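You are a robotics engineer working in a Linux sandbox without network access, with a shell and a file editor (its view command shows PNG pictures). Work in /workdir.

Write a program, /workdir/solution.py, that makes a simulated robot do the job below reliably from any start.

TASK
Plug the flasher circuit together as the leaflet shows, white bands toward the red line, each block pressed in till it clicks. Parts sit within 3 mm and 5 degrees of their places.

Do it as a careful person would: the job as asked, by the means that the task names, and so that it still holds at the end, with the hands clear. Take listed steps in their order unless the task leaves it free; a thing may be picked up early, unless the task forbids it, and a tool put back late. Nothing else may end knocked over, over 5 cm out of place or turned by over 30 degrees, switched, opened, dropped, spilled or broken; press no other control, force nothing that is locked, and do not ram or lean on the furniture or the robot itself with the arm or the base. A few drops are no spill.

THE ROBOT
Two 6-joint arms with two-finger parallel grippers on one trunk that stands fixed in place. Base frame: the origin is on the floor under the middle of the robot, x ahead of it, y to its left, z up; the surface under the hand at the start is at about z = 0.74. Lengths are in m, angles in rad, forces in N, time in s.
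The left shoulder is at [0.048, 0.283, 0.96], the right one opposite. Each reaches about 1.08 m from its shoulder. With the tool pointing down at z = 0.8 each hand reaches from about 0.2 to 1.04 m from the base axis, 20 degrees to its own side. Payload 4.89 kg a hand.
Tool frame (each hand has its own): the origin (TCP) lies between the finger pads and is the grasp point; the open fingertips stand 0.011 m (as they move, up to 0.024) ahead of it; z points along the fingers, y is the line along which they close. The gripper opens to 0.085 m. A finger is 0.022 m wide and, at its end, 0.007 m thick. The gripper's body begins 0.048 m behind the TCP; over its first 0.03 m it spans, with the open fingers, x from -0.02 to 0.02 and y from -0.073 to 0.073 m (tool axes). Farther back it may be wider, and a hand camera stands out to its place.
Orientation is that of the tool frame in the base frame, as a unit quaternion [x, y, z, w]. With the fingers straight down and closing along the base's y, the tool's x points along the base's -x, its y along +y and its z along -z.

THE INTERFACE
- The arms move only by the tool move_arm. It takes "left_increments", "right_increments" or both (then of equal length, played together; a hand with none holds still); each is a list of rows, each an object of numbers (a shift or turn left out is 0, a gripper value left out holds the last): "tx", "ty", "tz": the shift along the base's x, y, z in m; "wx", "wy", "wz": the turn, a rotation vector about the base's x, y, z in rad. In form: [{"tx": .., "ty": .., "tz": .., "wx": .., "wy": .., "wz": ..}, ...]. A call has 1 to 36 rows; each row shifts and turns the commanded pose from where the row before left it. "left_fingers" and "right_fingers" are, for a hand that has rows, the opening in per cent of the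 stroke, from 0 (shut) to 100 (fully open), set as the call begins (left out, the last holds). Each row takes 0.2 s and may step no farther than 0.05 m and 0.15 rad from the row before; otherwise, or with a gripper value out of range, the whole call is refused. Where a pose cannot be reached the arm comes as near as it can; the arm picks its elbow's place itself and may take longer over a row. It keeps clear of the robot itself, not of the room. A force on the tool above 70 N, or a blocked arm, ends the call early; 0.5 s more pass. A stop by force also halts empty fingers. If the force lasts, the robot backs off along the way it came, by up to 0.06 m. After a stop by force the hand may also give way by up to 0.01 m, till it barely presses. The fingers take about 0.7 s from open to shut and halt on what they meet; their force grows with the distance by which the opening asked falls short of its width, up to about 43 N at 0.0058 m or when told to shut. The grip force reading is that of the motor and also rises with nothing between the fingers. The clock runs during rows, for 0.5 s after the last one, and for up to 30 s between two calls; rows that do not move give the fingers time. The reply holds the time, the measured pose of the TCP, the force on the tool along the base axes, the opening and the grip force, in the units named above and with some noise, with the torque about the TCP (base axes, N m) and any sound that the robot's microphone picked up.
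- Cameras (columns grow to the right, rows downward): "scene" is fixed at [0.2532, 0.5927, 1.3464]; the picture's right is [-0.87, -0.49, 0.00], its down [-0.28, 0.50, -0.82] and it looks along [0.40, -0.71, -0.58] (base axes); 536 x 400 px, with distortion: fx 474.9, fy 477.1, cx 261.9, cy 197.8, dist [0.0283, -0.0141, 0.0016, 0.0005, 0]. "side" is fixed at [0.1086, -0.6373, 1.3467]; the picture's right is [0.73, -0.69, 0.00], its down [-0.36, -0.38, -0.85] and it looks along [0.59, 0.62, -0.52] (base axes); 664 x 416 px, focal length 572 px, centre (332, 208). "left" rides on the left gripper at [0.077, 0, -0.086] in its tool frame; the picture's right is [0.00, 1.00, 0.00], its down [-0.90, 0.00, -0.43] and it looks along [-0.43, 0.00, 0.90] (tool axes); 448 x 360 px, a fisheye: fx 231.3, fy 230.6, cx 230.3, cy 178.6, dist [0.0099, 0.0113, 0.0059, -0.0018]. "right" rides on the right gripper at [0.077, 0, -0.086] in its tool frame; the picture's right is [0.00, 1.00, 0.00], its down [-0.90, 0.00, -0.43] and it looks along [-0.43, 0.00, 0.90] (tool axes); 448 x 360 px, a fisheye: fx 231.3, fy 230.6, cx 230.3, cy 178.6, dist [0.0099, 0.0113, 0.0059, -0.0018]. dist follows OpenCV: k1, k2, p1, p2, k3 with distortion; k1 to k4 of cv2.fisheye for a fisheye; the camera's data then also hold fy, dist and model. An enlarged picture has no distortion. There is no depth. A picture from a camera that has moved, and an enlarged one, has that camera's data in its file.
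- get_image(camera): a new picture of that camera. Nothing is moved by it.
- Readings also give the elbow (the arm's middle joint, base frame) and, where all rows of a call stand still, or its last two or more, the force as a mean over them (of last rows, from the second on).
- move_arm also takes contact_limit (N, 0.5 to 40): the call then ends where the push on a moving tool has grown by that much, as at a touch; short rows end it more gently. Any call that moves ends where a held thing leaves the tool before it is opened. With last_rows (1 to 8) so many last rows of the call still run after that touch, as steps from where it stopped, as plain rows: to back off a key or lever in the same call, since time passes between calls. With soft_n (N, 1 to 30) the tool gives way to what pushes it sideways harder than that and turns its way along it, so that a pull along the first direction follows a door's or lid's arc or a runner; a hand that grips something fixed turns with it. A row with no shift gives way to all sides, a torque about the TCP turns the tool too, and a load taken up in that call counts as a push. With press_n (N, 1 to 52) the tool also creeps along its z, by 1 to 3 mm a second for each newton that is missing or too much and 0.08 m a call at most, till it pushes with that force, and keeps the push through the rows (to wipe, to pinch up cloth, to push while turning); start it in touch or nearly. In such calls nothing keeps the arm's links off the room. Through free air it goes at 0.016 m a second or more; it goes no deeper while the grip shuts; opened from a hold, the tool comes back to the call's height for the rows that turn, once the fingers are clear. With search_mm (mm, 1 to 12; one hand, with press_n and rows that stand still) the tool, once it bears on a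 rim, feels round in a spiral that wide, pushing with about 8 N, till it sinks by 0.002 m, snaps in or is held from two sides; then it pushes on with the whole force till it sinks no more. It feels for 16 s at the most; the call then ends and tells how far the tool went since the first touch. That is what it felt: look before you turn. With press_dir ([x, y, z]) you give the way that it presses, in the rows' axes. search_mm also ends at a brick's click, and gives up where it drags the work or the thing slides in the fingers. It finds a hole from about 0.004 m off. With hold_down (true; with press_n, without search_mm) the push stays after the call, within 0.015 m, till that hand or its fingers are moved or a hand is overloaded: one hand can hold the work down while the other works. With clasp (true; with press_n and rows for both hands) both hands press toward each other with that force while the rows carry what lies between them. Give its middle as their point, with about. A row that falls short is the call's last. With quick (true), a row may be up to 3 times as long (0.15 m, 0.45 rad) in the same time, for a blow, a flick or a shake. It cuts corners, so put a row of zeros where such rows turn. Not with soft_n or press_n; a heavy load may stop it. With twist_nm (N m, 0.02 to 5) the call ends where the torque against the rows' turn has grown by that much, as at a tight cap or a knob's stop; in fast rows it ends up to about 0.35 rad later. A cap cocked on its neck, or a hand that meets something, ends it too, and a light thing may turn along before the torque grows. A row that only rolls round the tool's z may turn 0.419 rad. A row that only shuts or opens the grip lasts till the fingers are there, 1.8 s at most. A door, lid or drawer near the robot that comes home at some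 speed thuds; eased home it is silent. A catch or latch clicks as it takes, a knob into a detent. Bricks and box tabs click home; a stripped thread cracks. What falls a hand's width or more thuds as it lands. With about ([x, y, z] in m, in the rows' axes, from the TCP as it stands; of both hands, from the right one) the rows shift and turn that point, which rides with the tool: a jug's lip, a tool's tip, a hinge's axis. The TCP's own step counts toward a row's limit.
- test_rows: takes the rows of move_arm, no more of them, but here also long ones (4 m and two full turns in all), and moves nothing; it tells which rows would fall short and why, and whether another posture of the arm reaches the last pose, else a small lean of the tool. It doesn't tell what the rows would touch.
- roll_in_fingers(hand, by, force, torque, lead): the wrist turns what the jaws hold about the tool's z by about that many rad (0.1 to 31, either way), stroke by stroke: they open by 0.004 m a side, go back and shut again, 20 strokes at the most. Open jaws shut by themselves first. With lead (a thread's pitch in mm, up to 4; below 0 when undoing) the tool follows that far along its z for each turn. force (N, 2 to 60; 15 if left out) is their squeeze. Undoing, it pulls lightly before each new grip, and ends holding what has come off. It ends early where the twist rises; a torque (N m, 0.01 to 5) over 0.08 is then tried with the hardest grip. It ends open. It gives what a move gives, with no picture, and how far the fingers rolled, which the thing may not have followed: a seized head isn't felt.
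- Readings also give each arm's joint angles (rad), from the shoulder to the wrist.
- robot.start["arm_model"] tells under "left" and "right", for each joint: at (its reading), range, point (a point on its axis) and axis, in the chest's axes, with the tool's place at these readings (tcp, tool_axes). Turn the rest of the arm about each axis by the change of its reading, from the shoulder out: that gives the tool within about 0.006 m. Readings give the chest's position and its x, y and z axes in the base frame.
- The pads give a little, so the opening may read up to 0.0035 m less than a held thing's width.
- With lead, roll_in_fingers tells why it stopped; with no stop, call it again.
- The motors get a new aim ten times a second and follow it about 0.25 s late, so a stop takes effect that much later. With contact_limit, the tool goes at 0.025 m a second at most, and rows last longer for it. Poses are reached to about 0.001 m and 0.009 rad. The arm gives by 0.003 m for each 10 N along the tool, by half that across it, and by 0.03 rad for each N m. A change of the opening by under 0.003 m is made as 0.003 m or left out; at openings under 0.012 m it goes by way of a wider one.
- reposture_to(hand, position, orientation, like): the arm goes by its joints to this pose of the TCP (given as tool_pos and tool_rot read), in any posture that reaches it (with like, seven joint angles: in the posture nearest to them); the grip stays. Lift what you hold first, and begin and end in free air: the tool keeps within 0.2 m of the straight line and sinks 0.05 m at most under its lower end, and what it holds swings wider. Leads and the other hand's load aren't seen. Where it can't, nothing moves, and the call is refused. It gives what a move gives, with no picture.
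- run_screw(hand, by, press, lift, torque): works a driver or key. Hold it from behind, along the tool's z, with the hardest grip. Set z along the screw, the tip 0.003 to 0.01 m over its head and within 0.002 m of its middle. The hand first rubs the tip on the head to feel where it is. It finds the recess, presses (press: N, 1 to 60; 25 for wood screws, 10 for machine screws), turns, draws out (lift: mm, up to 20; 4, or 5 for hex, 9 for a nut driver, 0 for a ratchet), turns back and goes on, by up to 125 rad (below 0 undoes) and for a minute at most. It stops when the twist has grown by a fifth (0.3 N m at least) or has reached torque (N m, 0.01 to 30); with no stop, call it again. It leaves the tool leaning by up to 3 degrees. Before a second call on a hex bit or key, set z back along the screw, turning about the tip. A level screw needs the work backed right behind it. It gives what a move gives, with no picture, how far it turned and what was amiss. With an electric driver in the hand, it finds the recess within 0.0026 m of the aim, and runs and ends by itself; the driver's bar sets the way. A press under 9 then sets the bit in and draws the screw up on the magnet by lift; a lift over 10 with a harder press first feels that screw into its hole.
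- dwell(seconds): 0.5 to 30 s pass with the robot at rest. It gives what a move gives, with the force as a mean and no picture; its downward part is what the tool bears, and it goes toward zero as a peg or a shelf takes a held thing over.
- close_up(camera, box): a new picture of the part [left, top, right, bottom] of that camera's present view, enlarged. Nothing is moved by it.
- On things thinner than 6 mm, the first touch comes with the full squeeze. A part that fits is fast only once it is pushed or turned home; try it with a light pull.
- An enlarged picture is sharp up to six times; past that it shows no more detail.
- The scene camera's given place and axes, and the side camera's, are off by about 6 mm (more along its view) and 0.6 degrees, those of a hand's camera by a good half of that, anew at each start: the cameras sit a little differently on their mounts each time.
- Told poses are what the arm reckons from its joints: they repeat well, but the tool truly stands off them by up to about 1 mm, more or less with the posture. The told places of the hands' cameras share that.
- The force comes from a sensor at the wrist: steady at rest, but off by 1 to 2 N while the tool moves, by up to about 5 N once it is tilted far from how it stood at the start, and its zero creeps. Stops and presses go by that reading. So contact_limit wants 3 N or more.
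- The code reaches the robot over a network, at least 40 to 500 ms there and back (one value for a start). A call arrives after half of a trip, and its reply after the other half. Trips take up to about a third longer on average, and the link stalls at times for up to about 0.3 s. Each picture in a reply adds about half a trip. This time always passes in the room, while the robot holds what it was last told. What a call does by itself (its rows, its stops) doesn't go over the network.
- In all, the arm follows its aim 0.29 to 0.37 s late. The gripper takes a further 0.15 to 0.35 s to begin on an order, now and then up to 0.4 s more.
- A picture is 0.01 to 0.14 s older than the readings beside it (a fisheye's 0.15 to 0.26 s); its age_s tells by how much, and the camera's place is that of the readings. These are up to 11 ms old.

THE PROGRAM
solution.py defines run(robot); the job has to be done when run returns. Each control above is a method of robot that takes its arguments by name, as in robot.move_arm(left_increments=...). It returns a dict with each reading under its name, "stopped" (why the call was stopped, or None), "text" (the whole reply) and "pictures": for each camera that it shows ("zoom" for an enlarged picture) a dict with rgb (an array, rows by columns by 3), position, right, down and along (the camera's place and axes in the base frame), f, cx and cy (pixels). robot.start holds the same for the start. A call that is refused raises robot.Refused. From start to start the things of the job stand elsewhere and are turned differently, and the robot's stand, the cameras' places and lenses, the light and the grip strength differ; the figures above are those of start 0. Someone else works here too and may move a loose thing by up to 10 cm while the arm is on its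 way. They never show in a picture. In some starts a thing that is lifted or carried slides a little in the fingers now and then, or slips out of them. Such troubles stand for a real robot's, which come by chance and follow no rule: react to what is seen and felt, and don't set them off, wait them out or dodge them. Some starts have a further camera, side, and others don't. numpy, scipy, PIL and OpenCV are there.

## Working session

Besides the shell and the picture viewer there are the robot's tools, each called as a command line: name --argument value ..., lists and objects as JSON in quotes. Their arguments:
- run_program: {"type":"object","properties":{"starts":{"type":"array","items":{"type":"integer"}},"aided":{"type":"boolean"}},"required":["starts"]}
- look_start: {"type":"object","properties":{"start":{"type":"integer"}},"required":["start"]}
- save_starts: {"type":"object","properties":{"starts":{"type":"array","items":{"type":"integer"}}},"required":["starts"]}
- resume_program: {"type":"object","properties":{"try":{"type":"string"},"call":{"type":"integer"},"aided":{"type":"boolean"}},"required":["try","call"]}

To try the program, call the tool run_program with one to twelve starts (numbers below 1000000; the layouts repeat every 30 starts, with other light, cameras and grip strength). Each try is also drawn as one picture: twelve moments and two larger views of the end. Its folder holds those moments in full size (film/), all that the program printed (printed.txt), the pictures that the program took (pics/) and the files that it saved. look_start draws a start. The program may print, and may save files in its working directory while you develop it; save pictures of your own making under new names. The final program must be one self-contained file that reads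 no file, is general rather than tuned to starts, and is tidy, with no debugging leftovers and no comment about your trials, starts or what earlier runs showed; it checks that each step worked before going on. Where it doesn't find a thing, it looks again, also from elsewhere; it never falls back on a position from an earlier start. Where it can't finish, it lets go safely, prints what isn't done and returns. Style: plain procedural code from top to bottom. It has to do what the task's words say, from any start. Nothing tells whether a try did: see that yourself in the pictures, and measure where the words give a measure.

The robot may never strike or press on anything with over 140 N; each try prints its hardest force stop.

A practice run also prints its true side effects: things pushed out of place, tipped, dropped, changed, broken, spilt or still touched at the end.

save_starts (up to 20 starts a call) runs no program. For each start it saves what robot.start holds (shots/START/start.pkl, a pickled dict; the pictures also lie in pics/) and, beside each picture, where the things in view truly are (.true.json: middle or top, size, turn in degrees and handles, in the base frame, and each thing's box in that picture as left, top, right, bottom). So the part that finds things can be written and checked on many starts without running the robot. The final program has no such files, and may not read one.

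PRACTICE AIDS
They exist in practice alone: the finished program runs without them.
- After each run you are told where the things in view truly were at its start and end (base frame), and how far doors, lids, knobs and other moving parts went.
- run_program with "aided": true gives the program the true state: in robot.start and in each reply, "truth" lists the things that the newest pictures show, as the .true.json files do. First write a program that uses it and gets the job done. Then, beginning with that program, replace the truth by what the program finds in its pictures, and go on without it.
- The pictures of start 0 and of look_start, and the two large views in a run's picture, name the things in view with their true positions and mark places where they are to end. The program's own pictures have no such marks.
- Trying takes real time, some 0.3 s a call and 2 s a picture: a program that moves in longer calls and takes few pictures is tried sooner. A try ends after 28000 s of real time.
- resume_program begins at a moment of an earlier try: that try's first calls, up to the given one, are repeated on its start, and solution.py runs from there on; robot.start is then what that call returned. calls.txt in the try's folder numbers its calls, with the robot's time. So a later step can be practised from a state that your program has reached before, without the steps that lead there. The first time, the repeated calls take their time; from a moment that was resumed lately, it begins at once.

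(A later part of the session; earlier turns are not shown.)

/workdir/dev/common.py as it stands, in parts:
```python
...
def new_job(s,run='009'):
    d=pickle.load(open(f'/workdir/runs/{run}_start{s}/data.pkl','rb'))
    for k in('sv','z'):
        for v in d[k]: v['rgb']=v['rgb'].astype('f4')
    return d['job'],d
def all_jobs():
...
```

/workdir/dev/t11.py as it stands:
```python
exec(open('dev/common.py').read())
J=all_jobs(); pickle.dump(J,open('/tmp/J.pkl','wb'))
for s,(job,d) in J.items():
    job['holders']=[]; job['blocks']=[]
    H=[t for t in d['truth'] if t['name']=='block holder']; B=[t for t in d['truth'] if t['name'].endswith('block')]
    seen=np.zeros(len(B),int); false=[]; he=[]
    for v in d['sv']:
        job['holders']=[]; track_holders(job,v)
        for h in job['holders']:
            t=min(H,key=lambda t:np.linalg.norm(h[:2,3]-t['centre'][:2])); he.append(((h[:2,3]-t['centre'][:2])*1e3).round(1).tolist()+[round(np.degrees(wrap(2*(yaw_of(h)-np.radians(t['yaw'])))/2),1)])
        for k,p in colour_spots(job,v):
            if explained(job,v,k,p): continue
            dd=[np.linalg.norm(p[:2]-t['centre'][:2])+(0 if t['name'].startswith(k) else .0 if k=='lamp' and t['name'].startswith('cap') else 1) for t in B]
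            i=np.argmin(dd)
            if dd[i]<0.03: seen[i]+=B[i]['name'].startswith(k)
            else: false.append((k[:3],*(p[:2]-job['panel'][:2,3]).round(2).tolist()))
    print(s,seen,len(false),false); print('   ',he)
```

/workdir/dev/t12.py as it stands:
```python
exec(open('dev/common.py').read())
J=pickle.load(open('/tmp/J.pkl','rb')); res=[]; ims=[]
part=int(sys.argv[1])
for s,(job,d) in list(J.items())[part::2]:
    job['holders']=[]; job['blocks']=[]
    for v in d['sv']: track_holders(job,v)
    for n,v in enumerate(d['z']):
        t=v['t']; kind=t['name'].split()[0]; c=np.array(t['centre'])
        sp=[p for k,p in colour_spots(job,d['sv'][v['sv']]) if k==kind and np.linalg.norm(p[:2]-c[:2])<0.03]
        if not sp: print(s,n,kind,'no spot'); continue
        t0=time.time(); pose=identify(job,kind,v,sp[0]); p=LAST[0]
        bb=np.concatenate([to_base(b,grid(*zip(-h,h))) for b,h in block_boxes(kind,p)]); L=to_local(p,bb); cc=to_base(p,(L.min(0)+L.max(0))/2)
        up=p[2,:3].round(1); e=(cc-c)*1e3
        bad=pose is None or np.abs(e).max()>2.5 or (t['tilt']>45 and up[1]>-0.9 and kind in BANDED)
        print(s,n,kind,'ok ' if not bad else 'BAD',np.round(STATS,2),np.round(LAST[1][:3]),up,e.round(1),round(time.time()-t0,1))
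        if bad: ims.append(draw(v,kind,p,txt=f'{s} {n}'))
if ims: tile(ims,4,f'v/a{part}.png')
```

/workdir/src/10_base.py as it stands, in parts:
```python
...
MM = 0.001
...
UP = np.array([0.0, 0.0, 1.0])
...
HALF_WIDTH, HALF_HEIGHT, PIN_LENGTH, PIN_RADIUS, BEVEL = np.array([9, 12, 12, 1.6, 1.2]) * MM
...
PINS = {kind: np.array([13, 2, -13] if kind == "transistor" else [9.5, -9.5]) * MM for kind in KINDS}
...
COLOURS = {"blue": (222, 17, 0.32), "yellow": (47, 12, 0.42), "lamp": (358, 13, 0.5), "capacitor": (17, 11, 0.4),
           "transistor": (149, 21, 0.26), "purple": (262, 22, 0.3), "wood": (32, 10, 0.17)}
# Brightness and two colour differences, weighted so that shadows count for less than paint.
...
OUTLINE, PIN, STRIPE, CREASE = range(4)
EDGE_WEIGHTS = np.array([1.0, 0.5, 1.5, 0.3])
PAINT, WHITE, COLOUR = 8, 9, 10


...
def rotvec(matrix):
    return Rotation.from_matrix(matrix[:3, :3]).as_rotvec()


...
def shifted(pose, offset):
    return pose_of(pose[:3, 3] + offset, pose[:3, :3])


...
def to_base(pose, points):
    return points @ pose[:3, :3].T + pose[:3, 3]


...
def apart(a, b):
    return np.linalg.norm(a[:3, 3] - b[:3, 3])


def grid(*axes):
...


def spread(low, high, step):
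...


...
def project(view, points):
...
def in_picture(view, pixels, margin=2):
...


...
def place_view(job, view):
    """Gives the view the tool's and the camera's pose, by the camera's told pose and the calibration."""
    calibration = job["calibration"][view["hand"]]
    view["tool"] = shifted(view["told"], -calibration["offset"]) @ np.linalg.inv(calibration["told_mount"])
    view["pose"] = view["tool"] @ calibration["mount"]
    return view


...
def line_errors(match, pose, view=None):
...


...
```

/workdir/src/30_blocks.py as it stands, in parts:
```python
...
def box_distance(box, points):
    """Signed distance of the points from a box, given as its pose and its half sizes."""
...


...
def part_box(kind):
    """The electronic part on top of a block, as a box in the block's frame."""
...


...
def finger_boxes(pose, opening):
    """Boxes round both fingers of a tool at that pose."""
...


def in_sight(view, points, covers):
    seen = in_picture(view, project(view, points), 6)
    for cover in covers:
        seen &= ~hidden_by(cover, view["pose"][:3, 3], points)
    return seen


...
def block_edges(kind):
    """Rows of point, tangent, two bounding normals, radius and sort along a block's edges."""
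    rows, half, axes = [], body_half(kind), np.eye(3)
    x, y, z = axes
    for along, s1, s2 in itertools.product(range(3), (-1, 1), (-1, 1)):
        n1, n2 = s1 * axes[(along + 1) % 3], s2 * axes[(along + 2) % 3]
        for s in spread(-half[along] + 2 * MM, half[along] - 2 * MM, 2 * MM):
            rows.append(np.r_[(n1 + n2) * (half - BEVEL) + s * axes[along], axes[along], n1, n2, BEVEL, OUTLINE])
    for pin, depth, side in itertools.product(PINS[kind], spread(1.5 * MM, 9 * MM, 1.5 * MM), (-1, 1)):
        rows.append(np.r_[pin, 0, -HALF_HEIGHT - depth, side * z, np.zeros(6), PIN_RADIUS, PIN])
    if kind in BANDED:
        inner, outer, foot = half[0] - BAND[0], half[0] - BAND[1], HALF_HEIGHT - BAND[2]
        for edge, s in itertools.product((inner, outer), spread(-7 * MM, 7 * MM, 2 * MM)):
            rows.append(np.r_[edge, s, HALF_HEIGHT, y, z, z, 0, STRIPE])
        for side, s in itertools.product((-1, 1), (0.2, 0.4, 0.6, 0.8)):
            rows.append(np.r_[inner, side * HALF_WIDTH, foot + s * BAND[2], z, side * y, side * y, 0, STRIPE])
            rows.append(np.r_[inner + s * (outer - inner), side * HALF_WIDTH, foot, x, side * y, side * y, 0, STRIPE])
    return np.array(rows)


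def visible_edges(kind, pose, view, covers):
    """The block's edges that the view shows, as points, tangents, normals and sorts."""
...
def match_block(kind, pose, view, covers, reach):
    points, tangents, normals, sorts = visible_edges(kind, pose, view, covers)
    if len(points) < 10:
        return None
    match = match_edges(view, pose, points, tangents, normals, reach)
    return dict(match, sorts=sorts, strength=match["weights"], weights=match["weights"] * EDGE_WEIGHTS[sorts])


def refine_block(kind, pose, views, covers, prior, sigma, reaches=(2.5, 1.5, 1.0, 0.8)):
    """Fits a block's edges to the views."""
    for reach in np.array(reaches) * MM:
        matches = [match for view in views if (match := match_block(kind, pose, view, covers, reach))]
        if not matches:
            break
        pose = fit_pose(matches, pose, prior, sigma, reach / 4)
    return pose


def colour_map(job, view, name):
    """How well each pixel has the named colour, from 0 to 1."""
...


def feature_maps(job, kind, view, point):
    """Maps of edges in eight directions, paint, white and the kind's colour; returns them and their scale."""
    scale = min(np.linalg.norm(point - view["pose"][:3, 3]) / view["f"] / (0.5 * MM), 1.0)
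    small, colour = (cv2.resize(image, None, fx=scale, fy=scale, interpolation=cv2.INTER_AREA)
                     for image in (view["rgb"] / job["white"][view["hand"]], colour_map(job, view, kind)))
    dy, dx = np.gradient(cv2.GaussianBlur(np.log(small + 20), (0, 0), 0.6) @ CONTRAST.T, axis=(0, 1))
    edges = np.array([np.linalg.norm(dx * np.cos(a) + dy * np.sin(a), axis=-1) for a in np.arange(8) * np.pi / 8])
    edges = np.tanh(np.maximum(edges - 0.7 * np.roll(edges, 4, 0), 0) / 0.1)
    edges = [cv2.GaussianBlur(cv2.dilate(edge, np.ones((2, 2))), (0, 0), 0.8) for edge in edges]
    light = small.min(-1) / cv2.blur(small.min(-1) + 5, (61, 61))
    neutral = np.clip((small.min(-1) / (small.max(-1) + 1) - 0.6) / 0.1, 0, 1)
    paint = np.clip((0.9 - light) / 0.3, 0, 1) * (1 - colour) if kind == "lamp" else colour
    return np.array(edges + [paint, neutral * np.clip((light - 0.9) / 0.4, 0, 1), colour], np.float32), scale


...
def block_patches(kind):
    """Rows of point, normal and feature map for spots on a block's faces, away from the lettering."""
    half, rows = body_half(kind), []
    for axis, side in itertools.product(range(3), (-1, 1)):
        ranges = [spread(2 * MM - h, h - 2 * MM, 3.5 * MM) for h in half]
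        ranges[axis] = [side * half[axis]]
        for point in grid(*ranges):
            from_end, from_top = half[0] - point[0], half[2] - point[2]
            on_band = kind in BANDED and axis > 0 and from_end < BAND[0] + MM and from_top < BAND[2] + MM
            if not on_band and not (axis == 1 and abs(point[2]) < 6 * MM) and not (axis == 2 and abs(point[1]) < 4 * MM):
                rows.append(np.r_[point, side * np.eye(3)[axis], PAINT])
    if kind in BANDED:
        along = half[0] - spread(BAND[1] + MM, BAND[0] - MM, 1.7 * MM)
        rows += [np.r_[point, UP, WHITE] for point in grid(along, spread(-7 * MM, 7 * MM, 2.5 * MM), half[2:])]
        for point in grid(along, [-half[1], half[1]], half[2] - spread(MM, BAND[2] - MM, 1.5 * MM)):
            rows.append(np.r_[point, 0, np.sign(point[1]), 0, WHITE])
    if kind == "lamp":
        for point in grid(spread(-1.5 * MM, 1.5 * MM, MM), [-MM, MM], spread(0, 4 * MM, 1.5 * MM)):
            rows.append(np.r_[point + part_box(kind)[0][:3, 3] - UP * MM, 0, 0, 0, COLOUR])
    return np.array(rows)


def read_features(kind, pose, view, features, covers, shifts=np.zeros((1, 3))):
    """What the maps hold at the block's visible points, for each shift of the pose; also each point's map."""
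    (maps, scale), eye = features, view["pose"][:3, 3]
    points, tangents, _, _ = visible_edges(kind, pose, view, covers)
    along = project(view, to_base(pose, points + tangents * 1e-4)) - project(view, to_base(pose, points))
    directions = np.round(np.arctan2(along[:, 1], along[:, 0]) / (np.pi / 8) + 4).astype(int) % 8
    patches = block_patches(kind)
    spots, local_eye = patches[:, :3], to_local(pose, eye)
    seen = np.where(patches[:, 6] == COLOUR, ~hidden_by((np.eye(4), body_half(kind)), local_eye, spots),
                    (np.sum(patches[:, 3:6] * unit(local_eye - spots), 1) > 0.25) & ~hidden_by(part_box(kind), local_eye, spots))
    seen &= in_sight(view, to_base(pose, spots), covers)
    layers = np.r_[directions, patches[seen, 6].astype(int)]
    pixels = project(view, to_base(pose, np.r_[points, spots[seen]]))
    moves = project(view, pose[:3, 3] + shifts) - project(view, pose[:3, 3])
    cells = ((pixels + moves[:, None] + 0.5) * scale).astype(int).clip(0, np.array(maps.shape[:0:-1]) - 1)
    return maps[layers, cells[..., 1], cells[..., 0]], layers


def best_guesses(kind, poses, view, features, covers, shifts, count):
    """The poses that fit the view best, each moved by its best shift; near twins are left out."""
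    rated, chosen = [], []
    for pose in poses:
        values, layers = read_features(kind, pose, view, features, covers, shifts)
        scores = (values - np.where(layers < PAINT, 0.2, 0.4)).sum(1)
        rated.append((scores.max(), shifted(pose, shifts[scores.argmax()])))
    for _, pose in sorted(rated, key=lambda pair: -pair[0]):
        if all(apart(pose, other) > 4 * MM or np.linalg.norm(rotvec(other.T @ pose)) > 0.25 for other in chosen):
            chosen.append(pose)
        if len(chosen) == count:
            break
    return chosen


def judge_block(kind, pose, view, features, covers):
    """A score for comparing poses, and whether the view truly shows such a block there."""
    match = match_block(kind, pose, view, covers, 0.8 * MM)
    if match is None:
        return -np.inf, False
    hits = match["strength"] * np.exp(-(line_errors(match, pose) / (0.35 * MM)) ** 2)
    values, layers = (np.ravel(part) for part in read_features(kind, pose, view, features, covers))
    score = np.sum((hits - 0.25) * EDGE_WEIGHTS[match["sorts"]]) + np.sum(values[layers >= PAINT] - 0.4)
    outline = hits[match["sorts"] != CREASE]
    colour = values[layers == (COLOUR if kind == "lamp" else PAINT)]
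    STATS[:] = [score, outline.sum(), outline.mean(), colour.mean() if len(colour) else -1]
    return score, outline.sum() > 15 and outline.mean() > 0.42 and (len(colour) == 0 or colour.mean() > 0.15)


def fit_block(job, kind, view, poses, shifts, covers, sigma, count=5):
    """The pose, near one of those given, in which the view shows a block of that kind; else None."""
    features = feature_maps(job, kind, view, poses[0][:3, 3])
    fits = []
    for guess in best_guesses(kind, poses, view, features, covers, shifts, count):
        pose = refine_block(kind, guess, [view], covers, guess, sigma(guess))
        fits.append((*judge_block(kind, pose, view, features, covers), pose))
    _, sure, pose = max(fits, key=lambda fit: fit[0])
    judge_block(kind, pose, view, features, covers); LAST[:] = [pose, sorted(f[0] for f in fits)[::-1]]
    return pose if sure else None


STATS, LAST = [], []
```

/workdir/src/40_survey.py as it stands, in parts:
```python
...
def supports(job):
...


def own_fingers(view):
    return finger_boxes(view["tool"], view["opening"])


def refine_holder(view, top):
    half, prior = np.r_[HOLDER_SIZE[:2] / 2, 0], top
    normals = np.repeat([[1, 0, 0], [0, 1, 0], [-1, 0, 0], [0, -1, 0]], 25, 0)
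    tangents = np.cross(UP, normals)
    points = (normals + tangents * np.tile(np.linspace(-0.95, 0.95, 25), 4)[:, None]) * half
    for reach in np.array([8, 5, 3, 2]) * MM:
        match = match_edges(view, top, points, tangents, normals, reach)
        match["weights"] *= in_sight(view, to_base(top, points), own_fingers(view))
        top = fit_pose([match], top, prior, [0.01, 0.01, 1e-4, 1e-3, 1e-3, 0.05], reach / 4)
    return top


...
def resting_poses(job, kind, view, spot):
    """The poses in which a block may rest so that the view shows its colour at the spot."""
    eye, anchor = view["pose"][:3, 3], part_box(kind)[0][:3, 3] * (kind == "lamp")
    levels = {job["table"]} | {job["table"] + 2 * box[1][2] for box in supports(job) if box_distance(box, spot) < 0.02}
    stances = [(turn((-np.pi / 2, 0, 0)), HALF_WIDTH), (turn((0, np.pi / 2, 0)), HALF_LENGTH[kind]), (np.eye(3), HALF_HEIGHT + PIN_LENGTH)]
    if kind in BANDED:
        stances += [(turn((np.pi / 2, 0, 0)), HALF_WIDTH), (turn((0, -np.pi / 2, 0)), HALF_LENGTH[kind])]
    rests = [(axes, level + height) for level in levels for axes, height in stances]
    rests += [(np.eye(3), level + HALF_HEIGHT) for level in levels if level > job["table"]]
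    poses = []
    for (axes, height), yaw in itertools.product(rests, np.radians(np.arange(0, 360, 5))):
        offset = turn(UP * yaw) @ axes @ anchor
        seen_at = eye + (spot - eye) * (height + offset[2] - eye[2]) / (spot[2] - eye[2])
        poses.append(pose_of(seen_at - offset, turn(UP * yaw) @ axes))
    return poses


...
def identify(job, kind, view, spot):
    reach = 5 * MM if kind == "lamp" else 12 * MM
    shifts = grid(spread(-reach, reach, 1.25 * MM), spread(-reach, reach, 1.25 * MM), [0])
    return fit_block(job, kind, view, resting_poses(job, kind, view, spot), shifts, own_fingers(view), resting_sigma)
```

View /workdir/v/a0.png

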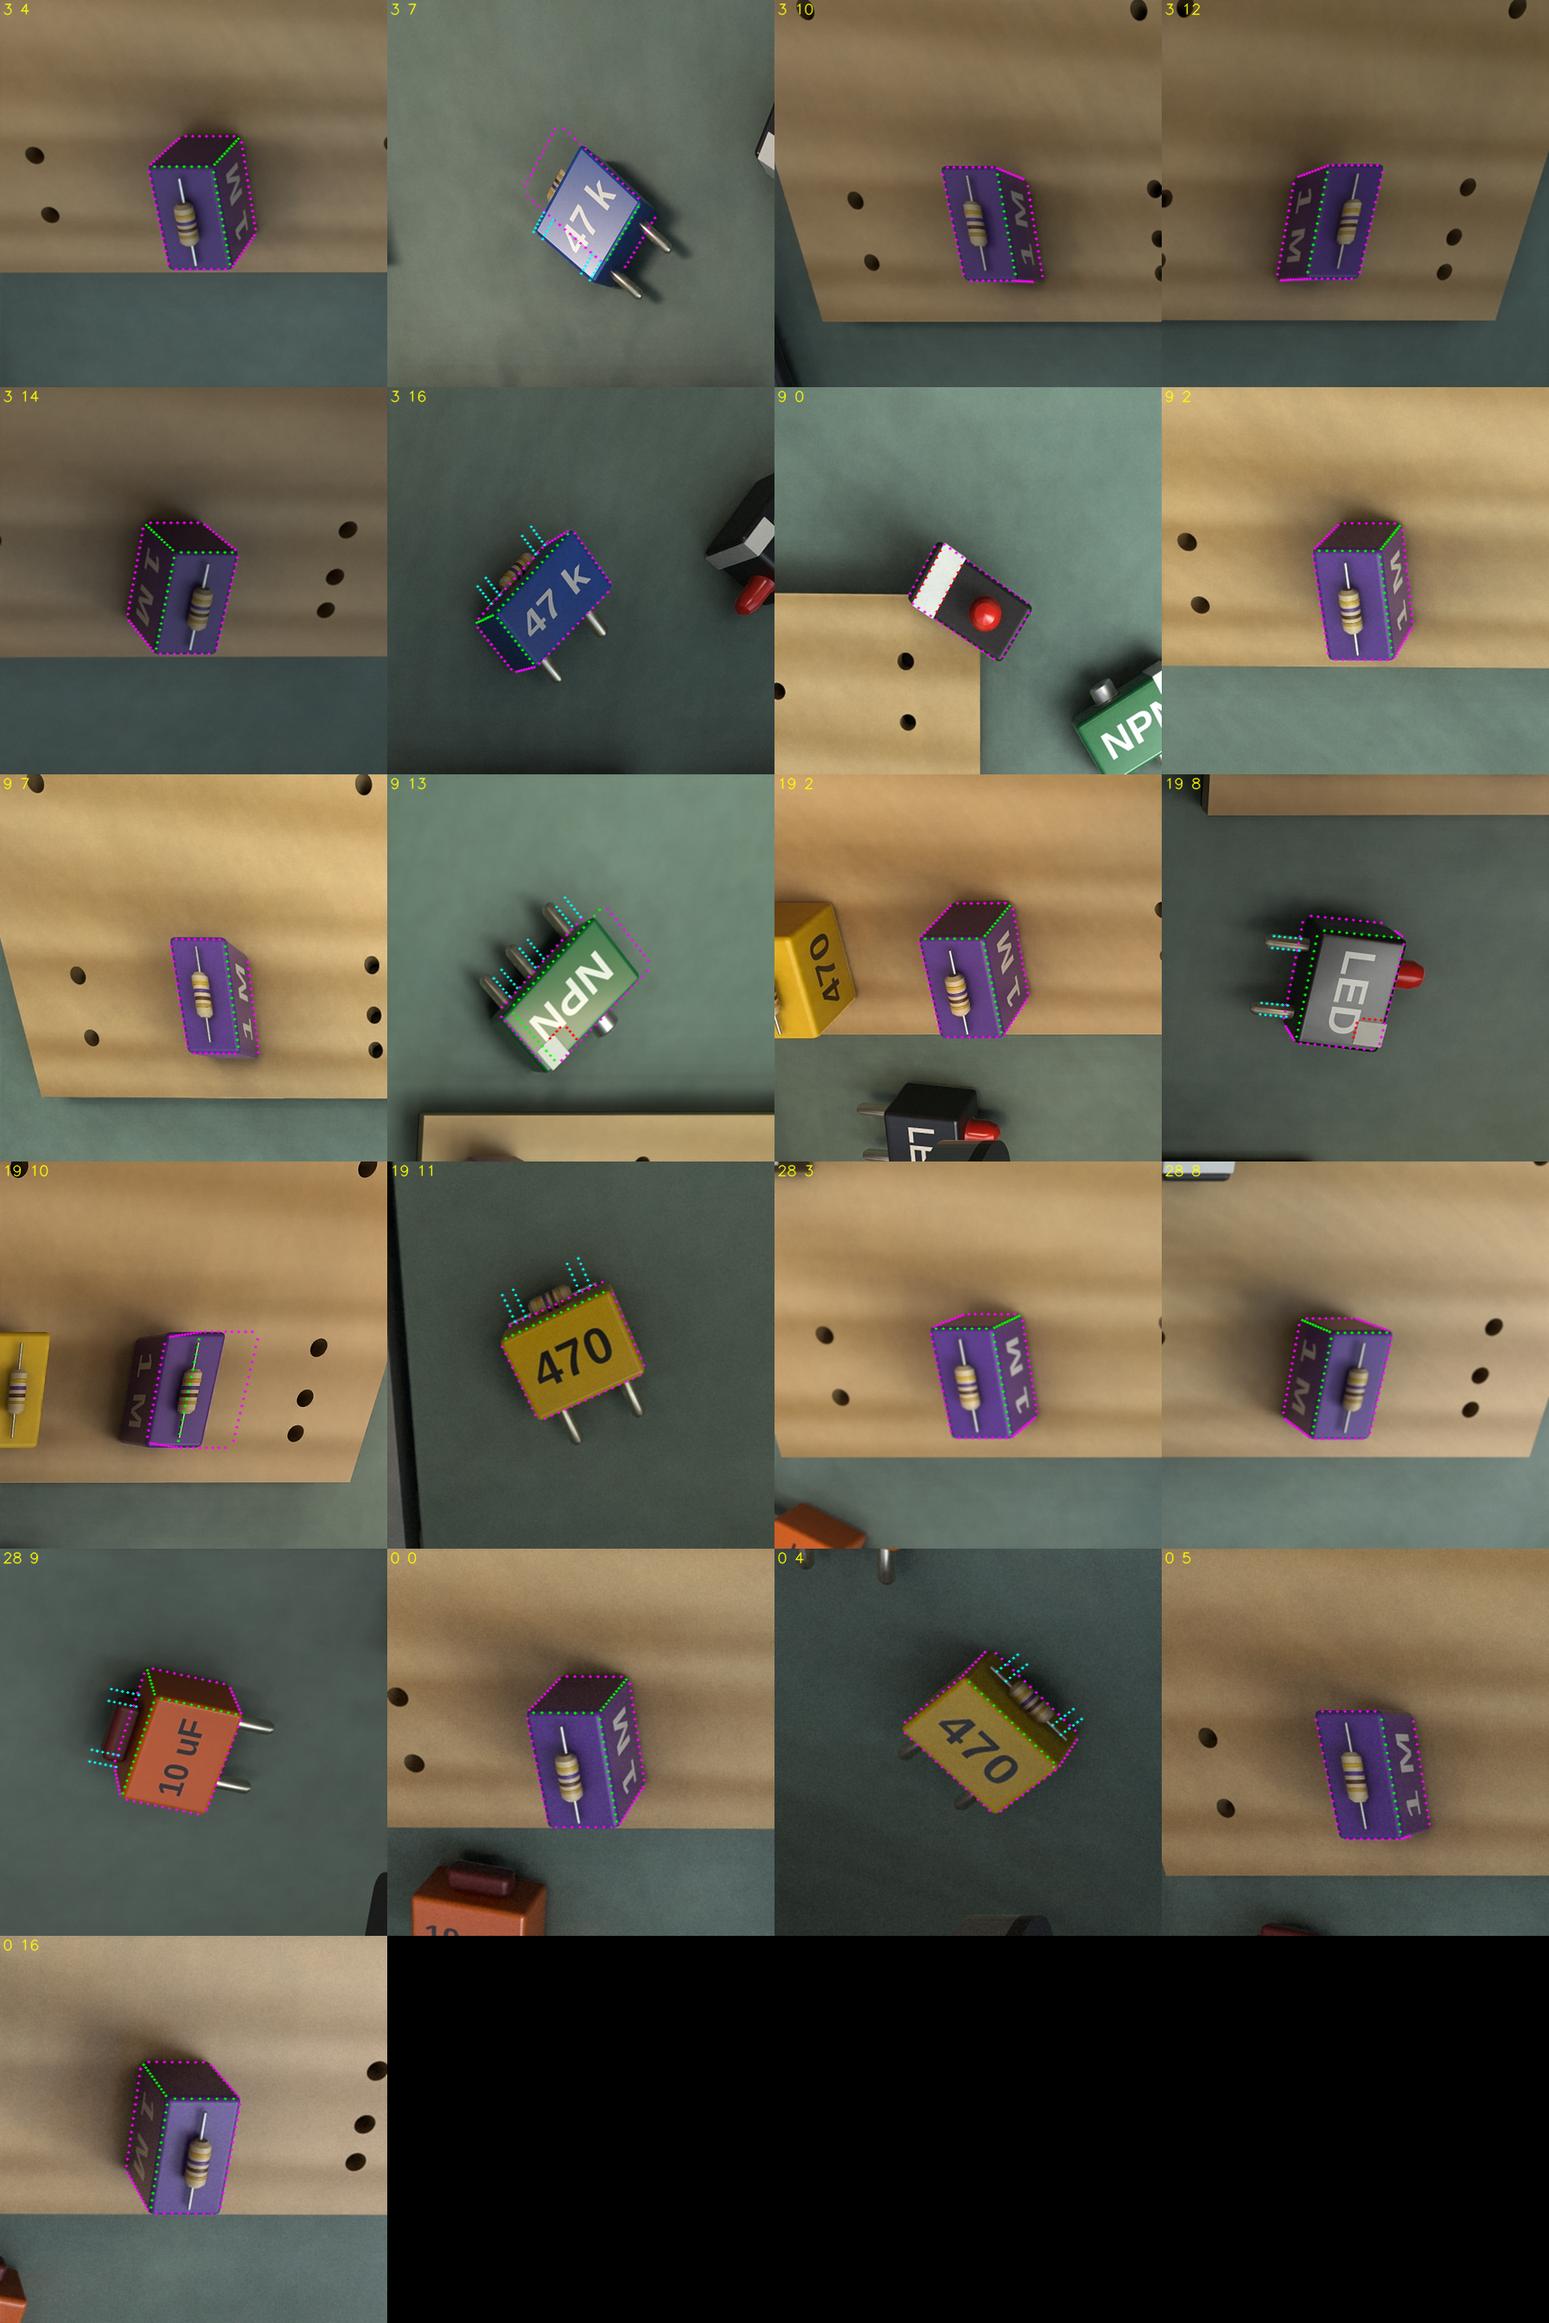

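```bash
cd /workdir && python3 - <<'E'
s=open('src/30_blocks.py').read()
s=s.replace('''    for pin, depth, side in itertools.product(PINS[kind], spread(1.5 * MM, 9 * MM, 1.5 * MM), (-1, 1)):
        rows.append(np.r_[pin, 0, -HALF_HEIGHT - depth, side * z, np.zeros(6), PIN_RADIUS, PIN])''','''    for pin, depth, side in itertools.product(PINS[kind], spread(2 * MM, 10.5 * MM, 0.8 * MM), (-1, 1)):
        rows.append(np.r_[pin, 0, -HALF_HEIGHT - depth, side * z, np.zeros(6), 0.65 * PIN_RADIUS, PIN])''')
s=s.replace('''    points, tangents, _, _ = visible_edges(kind, pose, view, covers)''','''    points, tangents, _, sorts = visible_edges(kind, pose, view, covers)''')
s=s.replace('''cells[..., 1], cells[..., 0]], layers''','''cells[..., 1], cells[..., 0]], np.r_[sorts, layers[len(sorts):]]''')
s=s.replace('''for each shift of the pose; also each point's map."""''','''for each shift of the pose; also each point's sort."""''')
s=s.replace('''        values, layers = read_features(kind, pose, view, features, covers, shifts)
        scores = (values - np.where(layers < PAINT, 0.2, 0.4)).sum(1)''','''        values, sorts = read_features(kind, pose, view, features, covers, shifts)
        scores = (values - np.where(sorts < PAINT, 0.2, 0.4)).sum(1)''')
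a=s.index('    hits = match["strength"]'); b=s.index('def fit_block')
s=s[:a]+'''    hits = match["weights"] * np.exp(-(line_errors(match, pose) / (0.35 * MM)) ** 2)
    full = EDGE_WEIGHTS[match["sorts"]]
    values, sorts = (np.ravel(part) for part in read_features(kind, pose, view, features, covers))
    score = np.sum(hits - 0.25 * full) + np.sum(values[sorts == PIN] - 0.15) + np.sum(values[sorts >= PAINT] - 0.4)
    colour = values[sorts == (COLOUR if kind == "lamp" else PAINT)]
    STATS[:] = [score, hits.sum(), hits.sum() / full.sum(), colour.mean() if len(colour) else -1, values[sorts == PIN].mean() if (sorts == PIN).any() else -1]
    return score, hits.sum() > max(15, 0.45 * full.sum()) and (len(colour) == 0 or colour.mean() > 0.15)


'''+s[b:]
s=s.replace('''sorts=sorts, strength=match["weights"], weights''','''sorts=sorts, weights''')
open('src/30_blocks.py','w').write(s)
s=open('src/10_base.py').read()
s=s.replace("EDGE_WEIGHTS = np.array([1.0, 0.5, 1.5, 0.3])","EDGE_WEIGHTS = np.array([1.0, 0.0, 1.5, 0.3])")
open('src/10_base.py','w').write(s)
s=open('src/40_survey.py').read()
s=s.replace('''reach = 5 * MM if kind == "lamp" else 12 * MM''','''reach = 5 * MM if kind == "lamp" else 15 * MM''')
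s=s.replace('''    levels = {job["table"]} | {job["table"] + 2 * box[1][2] for box in supports(job) if box_distance(box, spot) < 0.02}
''','''    gaps = {job["table"] + 2 * box[1][2]: gap for box in supports(job) if (gap := outline_distance(box, spot)) < 0.02}
    levels = set(gaps) | ({job["table"]} if min(gaps.values(), default=0) > -0.01 else set())
''')
s=s.replace('''def own_fingers''','''def outline_distance(box, point):
    """Signed distance of the point from an upright box, seen from above."""
    return box_distance((box[0], np.r_[box[1][:2], 1.0]), point)


def own_fingers''')
open('src/40_survey.py','w').write(s)
s=open('dev/t12.py').read()
s=s.replace("print(s,n,kind,'no spot'); ","")
s=s.replace("bad=pose is None or np.abs(e).max()>2.5","bad=pose is None or np.abs(e).max()>(2.5 if t['tilt']>45 else 5.5)")
s=s.replace("        print(s,n,kind,'ok '","        res.append(STATS[:]+[LAST[1][0]-LAST[1][1] if t['tilt']>45 else 99])\n        if bad or res[-1][-1]<8: print(s,n,kind,'ok '")
s+="print(len(res));print(np.percentile(res,[0,5,20,50],axis=0))\n"
open('dev/t12.py','w').write(s)
E
export OMP_NUM_THREADS=1 OPENBLAS_NUM_THREADS=1; rm v/a0.png v/a1.png; (python3 dev/t12.py 0 > /tmp/o0 &  python3 dev/t12.py 1 > /tmp/o1; wait); cat /tmp/o0 /tmp/o1
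```

```text
19 10 purple BAD [17.94 23.55  0.32  0.63 -1.  ] [18. 18. 18.] [-0.  0.  1.] [ 1.5  5.2 12.3] 1.9
0 2 yellow BAD [36.78 19.75  0.48  0.83  0.42] [37. 30. 29.] [-1.  0.  0.] [-0.1 -0.6 -8.6] 2.1
78
[[16.3912 19.745   0.3249  0.1976 -1.     10.9228]
 [25.1804 32.7315  0.5086  0.3259 -1.     24.972 ]
 [38.3263 39.9382  0.6472  0.555  -1.     35.9429]
 [83.6959 48.3021  0.7123  0.9338  0.746  48.839 ]]
4 1 capacitor ok  [72.05 56.3   0.83  0.74  0.79] [72. 67. 34.] [ 0. -1. -0.] [-0.1 -0.5  0.1] 1.5
12 1 lamp BAD [79.57 28.31  0.41  1.    0.92] [80. 77. 54.] [ 0. -1. -0.] [ 1.9 -1.1  0.8] 2.3
12 10 purple BAD [24.07 28.78  0.4   0.65 -1.  ] [24. 23. 18.] [0. 0. 1.] [1.  7.6 1.3] 2.0
22 17 capacitor BAD [84.59 58.33  0.75  0.96  0.28] [85. 81. 51.] [ 0. -1.  0.] [ 5.6 -0.8 -1.1] 1.5
11 2 purple BAD [17.69 17.85  0.41  0.59 -1.  ] [18. 17. 16.] [ 0. -0.  1.] [14.  -9.9  0.5] 1.5
11 12 purple BAD [13.67 14.79  0.33  0.52  0.23] [14. 13. 12.] [ 0. -1.  0.] [13.1  1.9  0.9] 1.6
14 1 purple BAD [24.23 27.56  0.35  0.58 -1.  ] [24. 24. 22.] [ 0. -0.  1.] [ -1.1 -10.2  12.7] 1.8
14 7 purple BAD [27.35 23.94  0.46  0.7  -1.  ] [27. 27. 24.] [0. 0. 1.] [-0.1 -7.5  0.6] 1.5
14 10 purple BAD [33.47 34.23  0.47  0.72 -1.  ] [33. 33. 24.] [-0.  0.  1.] [-0.2  8.9  0.6] 1.6
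14 15 purple BAD [25.04 31.92  0.41  0.59  0.05] [25. 25. 19.] [ 0. -1.  0.] [ 2.6 15.8  1.1] 2.2
75
[[13.6716 14.7927  0.3339  0.1932 -1.      2.8328]
 [24.1799 27.4441  0.4111  0.3733 -1.     12.2817]
 [34.0931 36.2529  0.5866  0.6376 -1.     31.027 ]
 [76.829  45.1281  0.6929  0.9555  0.8274 45.5861]]
```

```bash
cd /workdir && python3 - <<'E'
s=open('src/30_blocks.py').read()
a=s.index('def best_guesses')
s=s[:a]+'''def best_guesses(kind, poses, view, features, covers, shifts, count=6):
    """The poses that fit the view best, each moved by its best shift; near twins are left out."""
    rated, chosen = [], []
    for pose in poses:
        values, sorts = read_features(kind, pose, view, features, covers, shifts)
        scores = (values - 0.3) @ SEARCH_WEIGHTS[sorts]
        rated.append((scores.max(), shifted(pose, shifts[scores.argmax()])))
    for _, pose in sorted(rated, key=lambda pair: -pair[0]):
        if all(apart(pose, other) > 4 * MM or np.linalg.norm(rotvec(other.T @ pose)) > 0.25 for other in chosen):
            chosen.append(pose)
        if len(chosen) == count:
            break
    return chosen


def judge_block(kind, pose, view, features, covers):
    """A score for comparing poses, and whether the view truly shows such a block there."""
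    match = match_block(kind, pose, view, covers, 0.8 * MM)
    if match is None:
        return 0.0, False
    hits = np.sum(match["weights"] * np.exp(-(line_errors(match, pose) / (0.4 * MM)) ** 2))
    most = EDGE_WEIGHTS[match["sorts"]].sum()
    values, sorts = (np.ravel(part) for part in read_features(kind, pose, view, features, covers))
    score = hits - 0.35 * most + (values - 0.3) @ (SEARCH_WEIGHTS[sorts] * ((sorts == PIN) | (sorts >= PAINT)))
    colour = values[sorts == (RED if kind == "lamp" else PAINT)]
    STATS[:] = [score, hits, hits / most, colour.mean() if len(colour) else -1, values[sorts == PIN].mean() if (sorts == PIN).any() else -1]
    return score, hits > max(15, 0.45 * most) and (len(colour) == 0 or colour.mean() > 0.15)


def fit_block(job, kind, views, poses, shifts, sigma, covers=()):
    """The pose, near one of those given, in which the views show a block of that kind; else None."""
    features = [feature_maps(job, kind, view, poses[0][:3, 3]) for view in views]
    fits = []
    for guess in best_guesses(kind, poses, views[0], features[0], covers, shifts):
        pose = refine_block(kind, guess, views, covers, sigma(guess))
        scores, sure = zip(*(judge_block(kind, pose, *pair, covers) for pair in zip(views, features)))
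        fits.append((sum(scores), sure[-1], pose))
    _, sure, pose = max(fits, key=lambda fit: fit[0])
    judge_block(kind, pose, views[-1], features[-1], covers); LAST[:] = [pose, sorted(f[0] for f in fits)[::-1]]
    return pose if sure else None


STATS, LAST = [], []
'''
s=s.replace('''def refine_block(kind, pose, views, covers, prior, sigma, reaches=(2.5, 1.5, 1.0, 0.8)):
    """Fits a block's edges to the views."""
    for reach in np.array(reaches) * MM:''','''def refine_block(kind, prior, views, covers, sigma):
    """Fits a block's edges to the views."""
    pose = prior
    for reach in np.array([2.5, 1.5, 1.0, 0.8]) * MM:''')
s=s.replace('''def in_sight(view, points, covers):
    seen = in_picture(view, project(view, points), 6)
    for cover in covers:''','''def in_sight(view, points, covers=()):
    """Which of the points lie in the picture, hidden neither by the hand's own fingers nor by the covers."""
    seen = in_picture(view, project(view, points), 6)
    for cover in (*view["fingers"], *covers):''')
s=s.replace('''    small, colour = (cv2.resize(image, None, fx=scale, fy=scale, interpolation=cv2.INTER_AREA)
                     for image in (view["rgb"] / job["white"][view["hand"]], colour_map(job, view, kind)))''','''    images = view["rgb"] / job["white"][view["hand"]], colour_map(job, view, kind), colour_map(job, view, "red")
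    small, colour, red = (cv2.resize(image, None, fx=scale, fy=scale, interpolation=cv2.INTER_AREA) for image in images)''')
s=s.replace("0, 1), colour], np.float32)","0, 1), red], np.float32)").replace("paint, white and the kind's colour;","paint, white and red;")
s=s.replace('''    if kind == "lamp":
        for point in grid(spread(-1.5 * MM, 1.5 * MM, MM), [-MM, MM], spread(0, 4 * MM, 1.5 * MM)):
            rows.append(np.r_[point + part_box(kind)[0][:3, 3] - UP * MM, 0, 0, 0, COLOUR])''','''    if kind in ("lamp", "capacitor"):
        middle, size = part_box(kind)
        for point in grid(np.linspace(-0.6, 0.6, 5), [-0.4, 0.4], [-0.3, 0.1, 0.5]) * size:
            rows.append(np.r_[to_base(middle, point), 0, 0, 0, RED])''')
s=s.replace("patches[:, 6] == COLOUR","patches[:, 6] == RED")
open('src/30_blocks.py','w').write(s)
s=open('src/10_base.py').read()
s=s.replace('''PAINT, WHITE, COLOUR = 8, 9, 10
''','''PAINT, WHITE, RED = 8, 9, 10
SEARCH_WEIGHTS = np.array([1.0, 0.8, 1.0, 0.7, 0, 0, 0, 0, 0.6, 1.0, 1.0])
''')
s=s.replace('''"purple": (262, 22, 0.3), "wood": (32, 10, 0.17)}''','''"purple": (295, 52, 0.2), "red": (352, 16, 0.25), "wood": (32, 10, 0.17)}''')
s=s.replace('''    view["pose"] = view["tool"] @ calibration["mount"]
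''','''    view["pose"], view["fingers"] = view["tool"] @ calibration["mount"], finger_boxes(view["tool"], view["opening"])
''')
open('src/10_base.py','w').write(s)
s=open('src/40_survey.py').read()
s=s.replace('''def own_fingers(view):
    return finger_boxes(view["tool"], view["opening"])


''','').replace(", own_fingers(view))",")")
s=s.replace("fit_block(job, kind, view, resting_poses(job, kind, view, spot), shifts, own_fingers(view), resting_sigma)","fit_block(job, kind, [view], resting_poses(job, kind, view, spot), shifts, resting_sigma)")
open('src/40_survey.py','w').write(s)
s=open('dev/common.py').read()
s=s.replace("    return d['job'],d","    for v in d['sv']+d['z']: place_view(d['job'],v)\n    return d['job'],d")
open('dev/common.py','w').write(s)
E
python3 dev/t11.py | grep -v np.float | tail -10 | cut -c1-200
export OMP_NUM_THREADS=1 OPENBLAS_NUM_THREADS=1; rm -f v/a0.png v/a1.png; (python3 dev/t12.py 0 > /tmp/o0 &  python3 dev/t12.py 1 > /tmp/o1; wait); cat /tmp/o0 /tmp/o1
```

```text
3 [2 0 1 1 0 2 2 2 2 2 4 2] 2 [('lam', 0.19, 0.19), ('lam', 0.18, 0.15)]
4 [1 2 1 2 2 2 2 2 2 2 2 3] 0 []
9 [2 2 1 1 2 0 1 3 1 2 2 4] 2 [('lam', 0.19, 0.15), ('lam', 0.18, 0.05)]
12 [2 2 2 1 1 1 1 1 1 2 3 3] 1 [('yel', -0.02, 0.54)]
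19 [2 1 2 1 3 2 2 2 1 2 2 4] 2 [('yel', -0.03, 0.53), ('lam', 0.2, 0.12)]
22 [2 2 1 1 1 1 2 1 2 2 4 1] 1 [('lam', 0.2, 0.14)]
28 [2 1 3 2 1 3 2 1 1 2 2 3] 3 [('blu', -0.19, -0.3), ('blu', -0.18, -0.24), ('yel', 0.03, 0.54)]
11 [2 2 1 2 1 1 1 1 2 1 4 1] 0 []
0 [2 3 0 3 2 2 2 2 2 2 3 4] 0 []
14 [2 2 2 1 1 1 3 2 1 1 4 4] 0 []
78
[[22.0454 31.2801  0.4904  0.3261 -1.     10.5779]
 [31.9635 35.2124  0.6342  0.4972 -1.     25.7735]
 [44.5868 42.2678  0.6929  0.8516 -1.     33.4237]
 [65.9277 50.6073  0.7428  0.9841  0.746  47.1353]]
12 1 lamp BAD [65.74 30.45  0.44  1.    0.92] [66. 63. 42.] [ 0. -1. -0.] [ 1.9 -1.1  0.8] 2.2
75
[[22.4899 29.557   0.4446  0.3565 -1.      2.7639]
 [26.9483 34.8011  0.5837  0.6643 -1.     22.4149]
 [49.2521 40.1307  0.6482  0.8171 -1.     31.8894]
 [65.0553 48.7999  0.7419  0.9711  0.8309 43.9044]]
```

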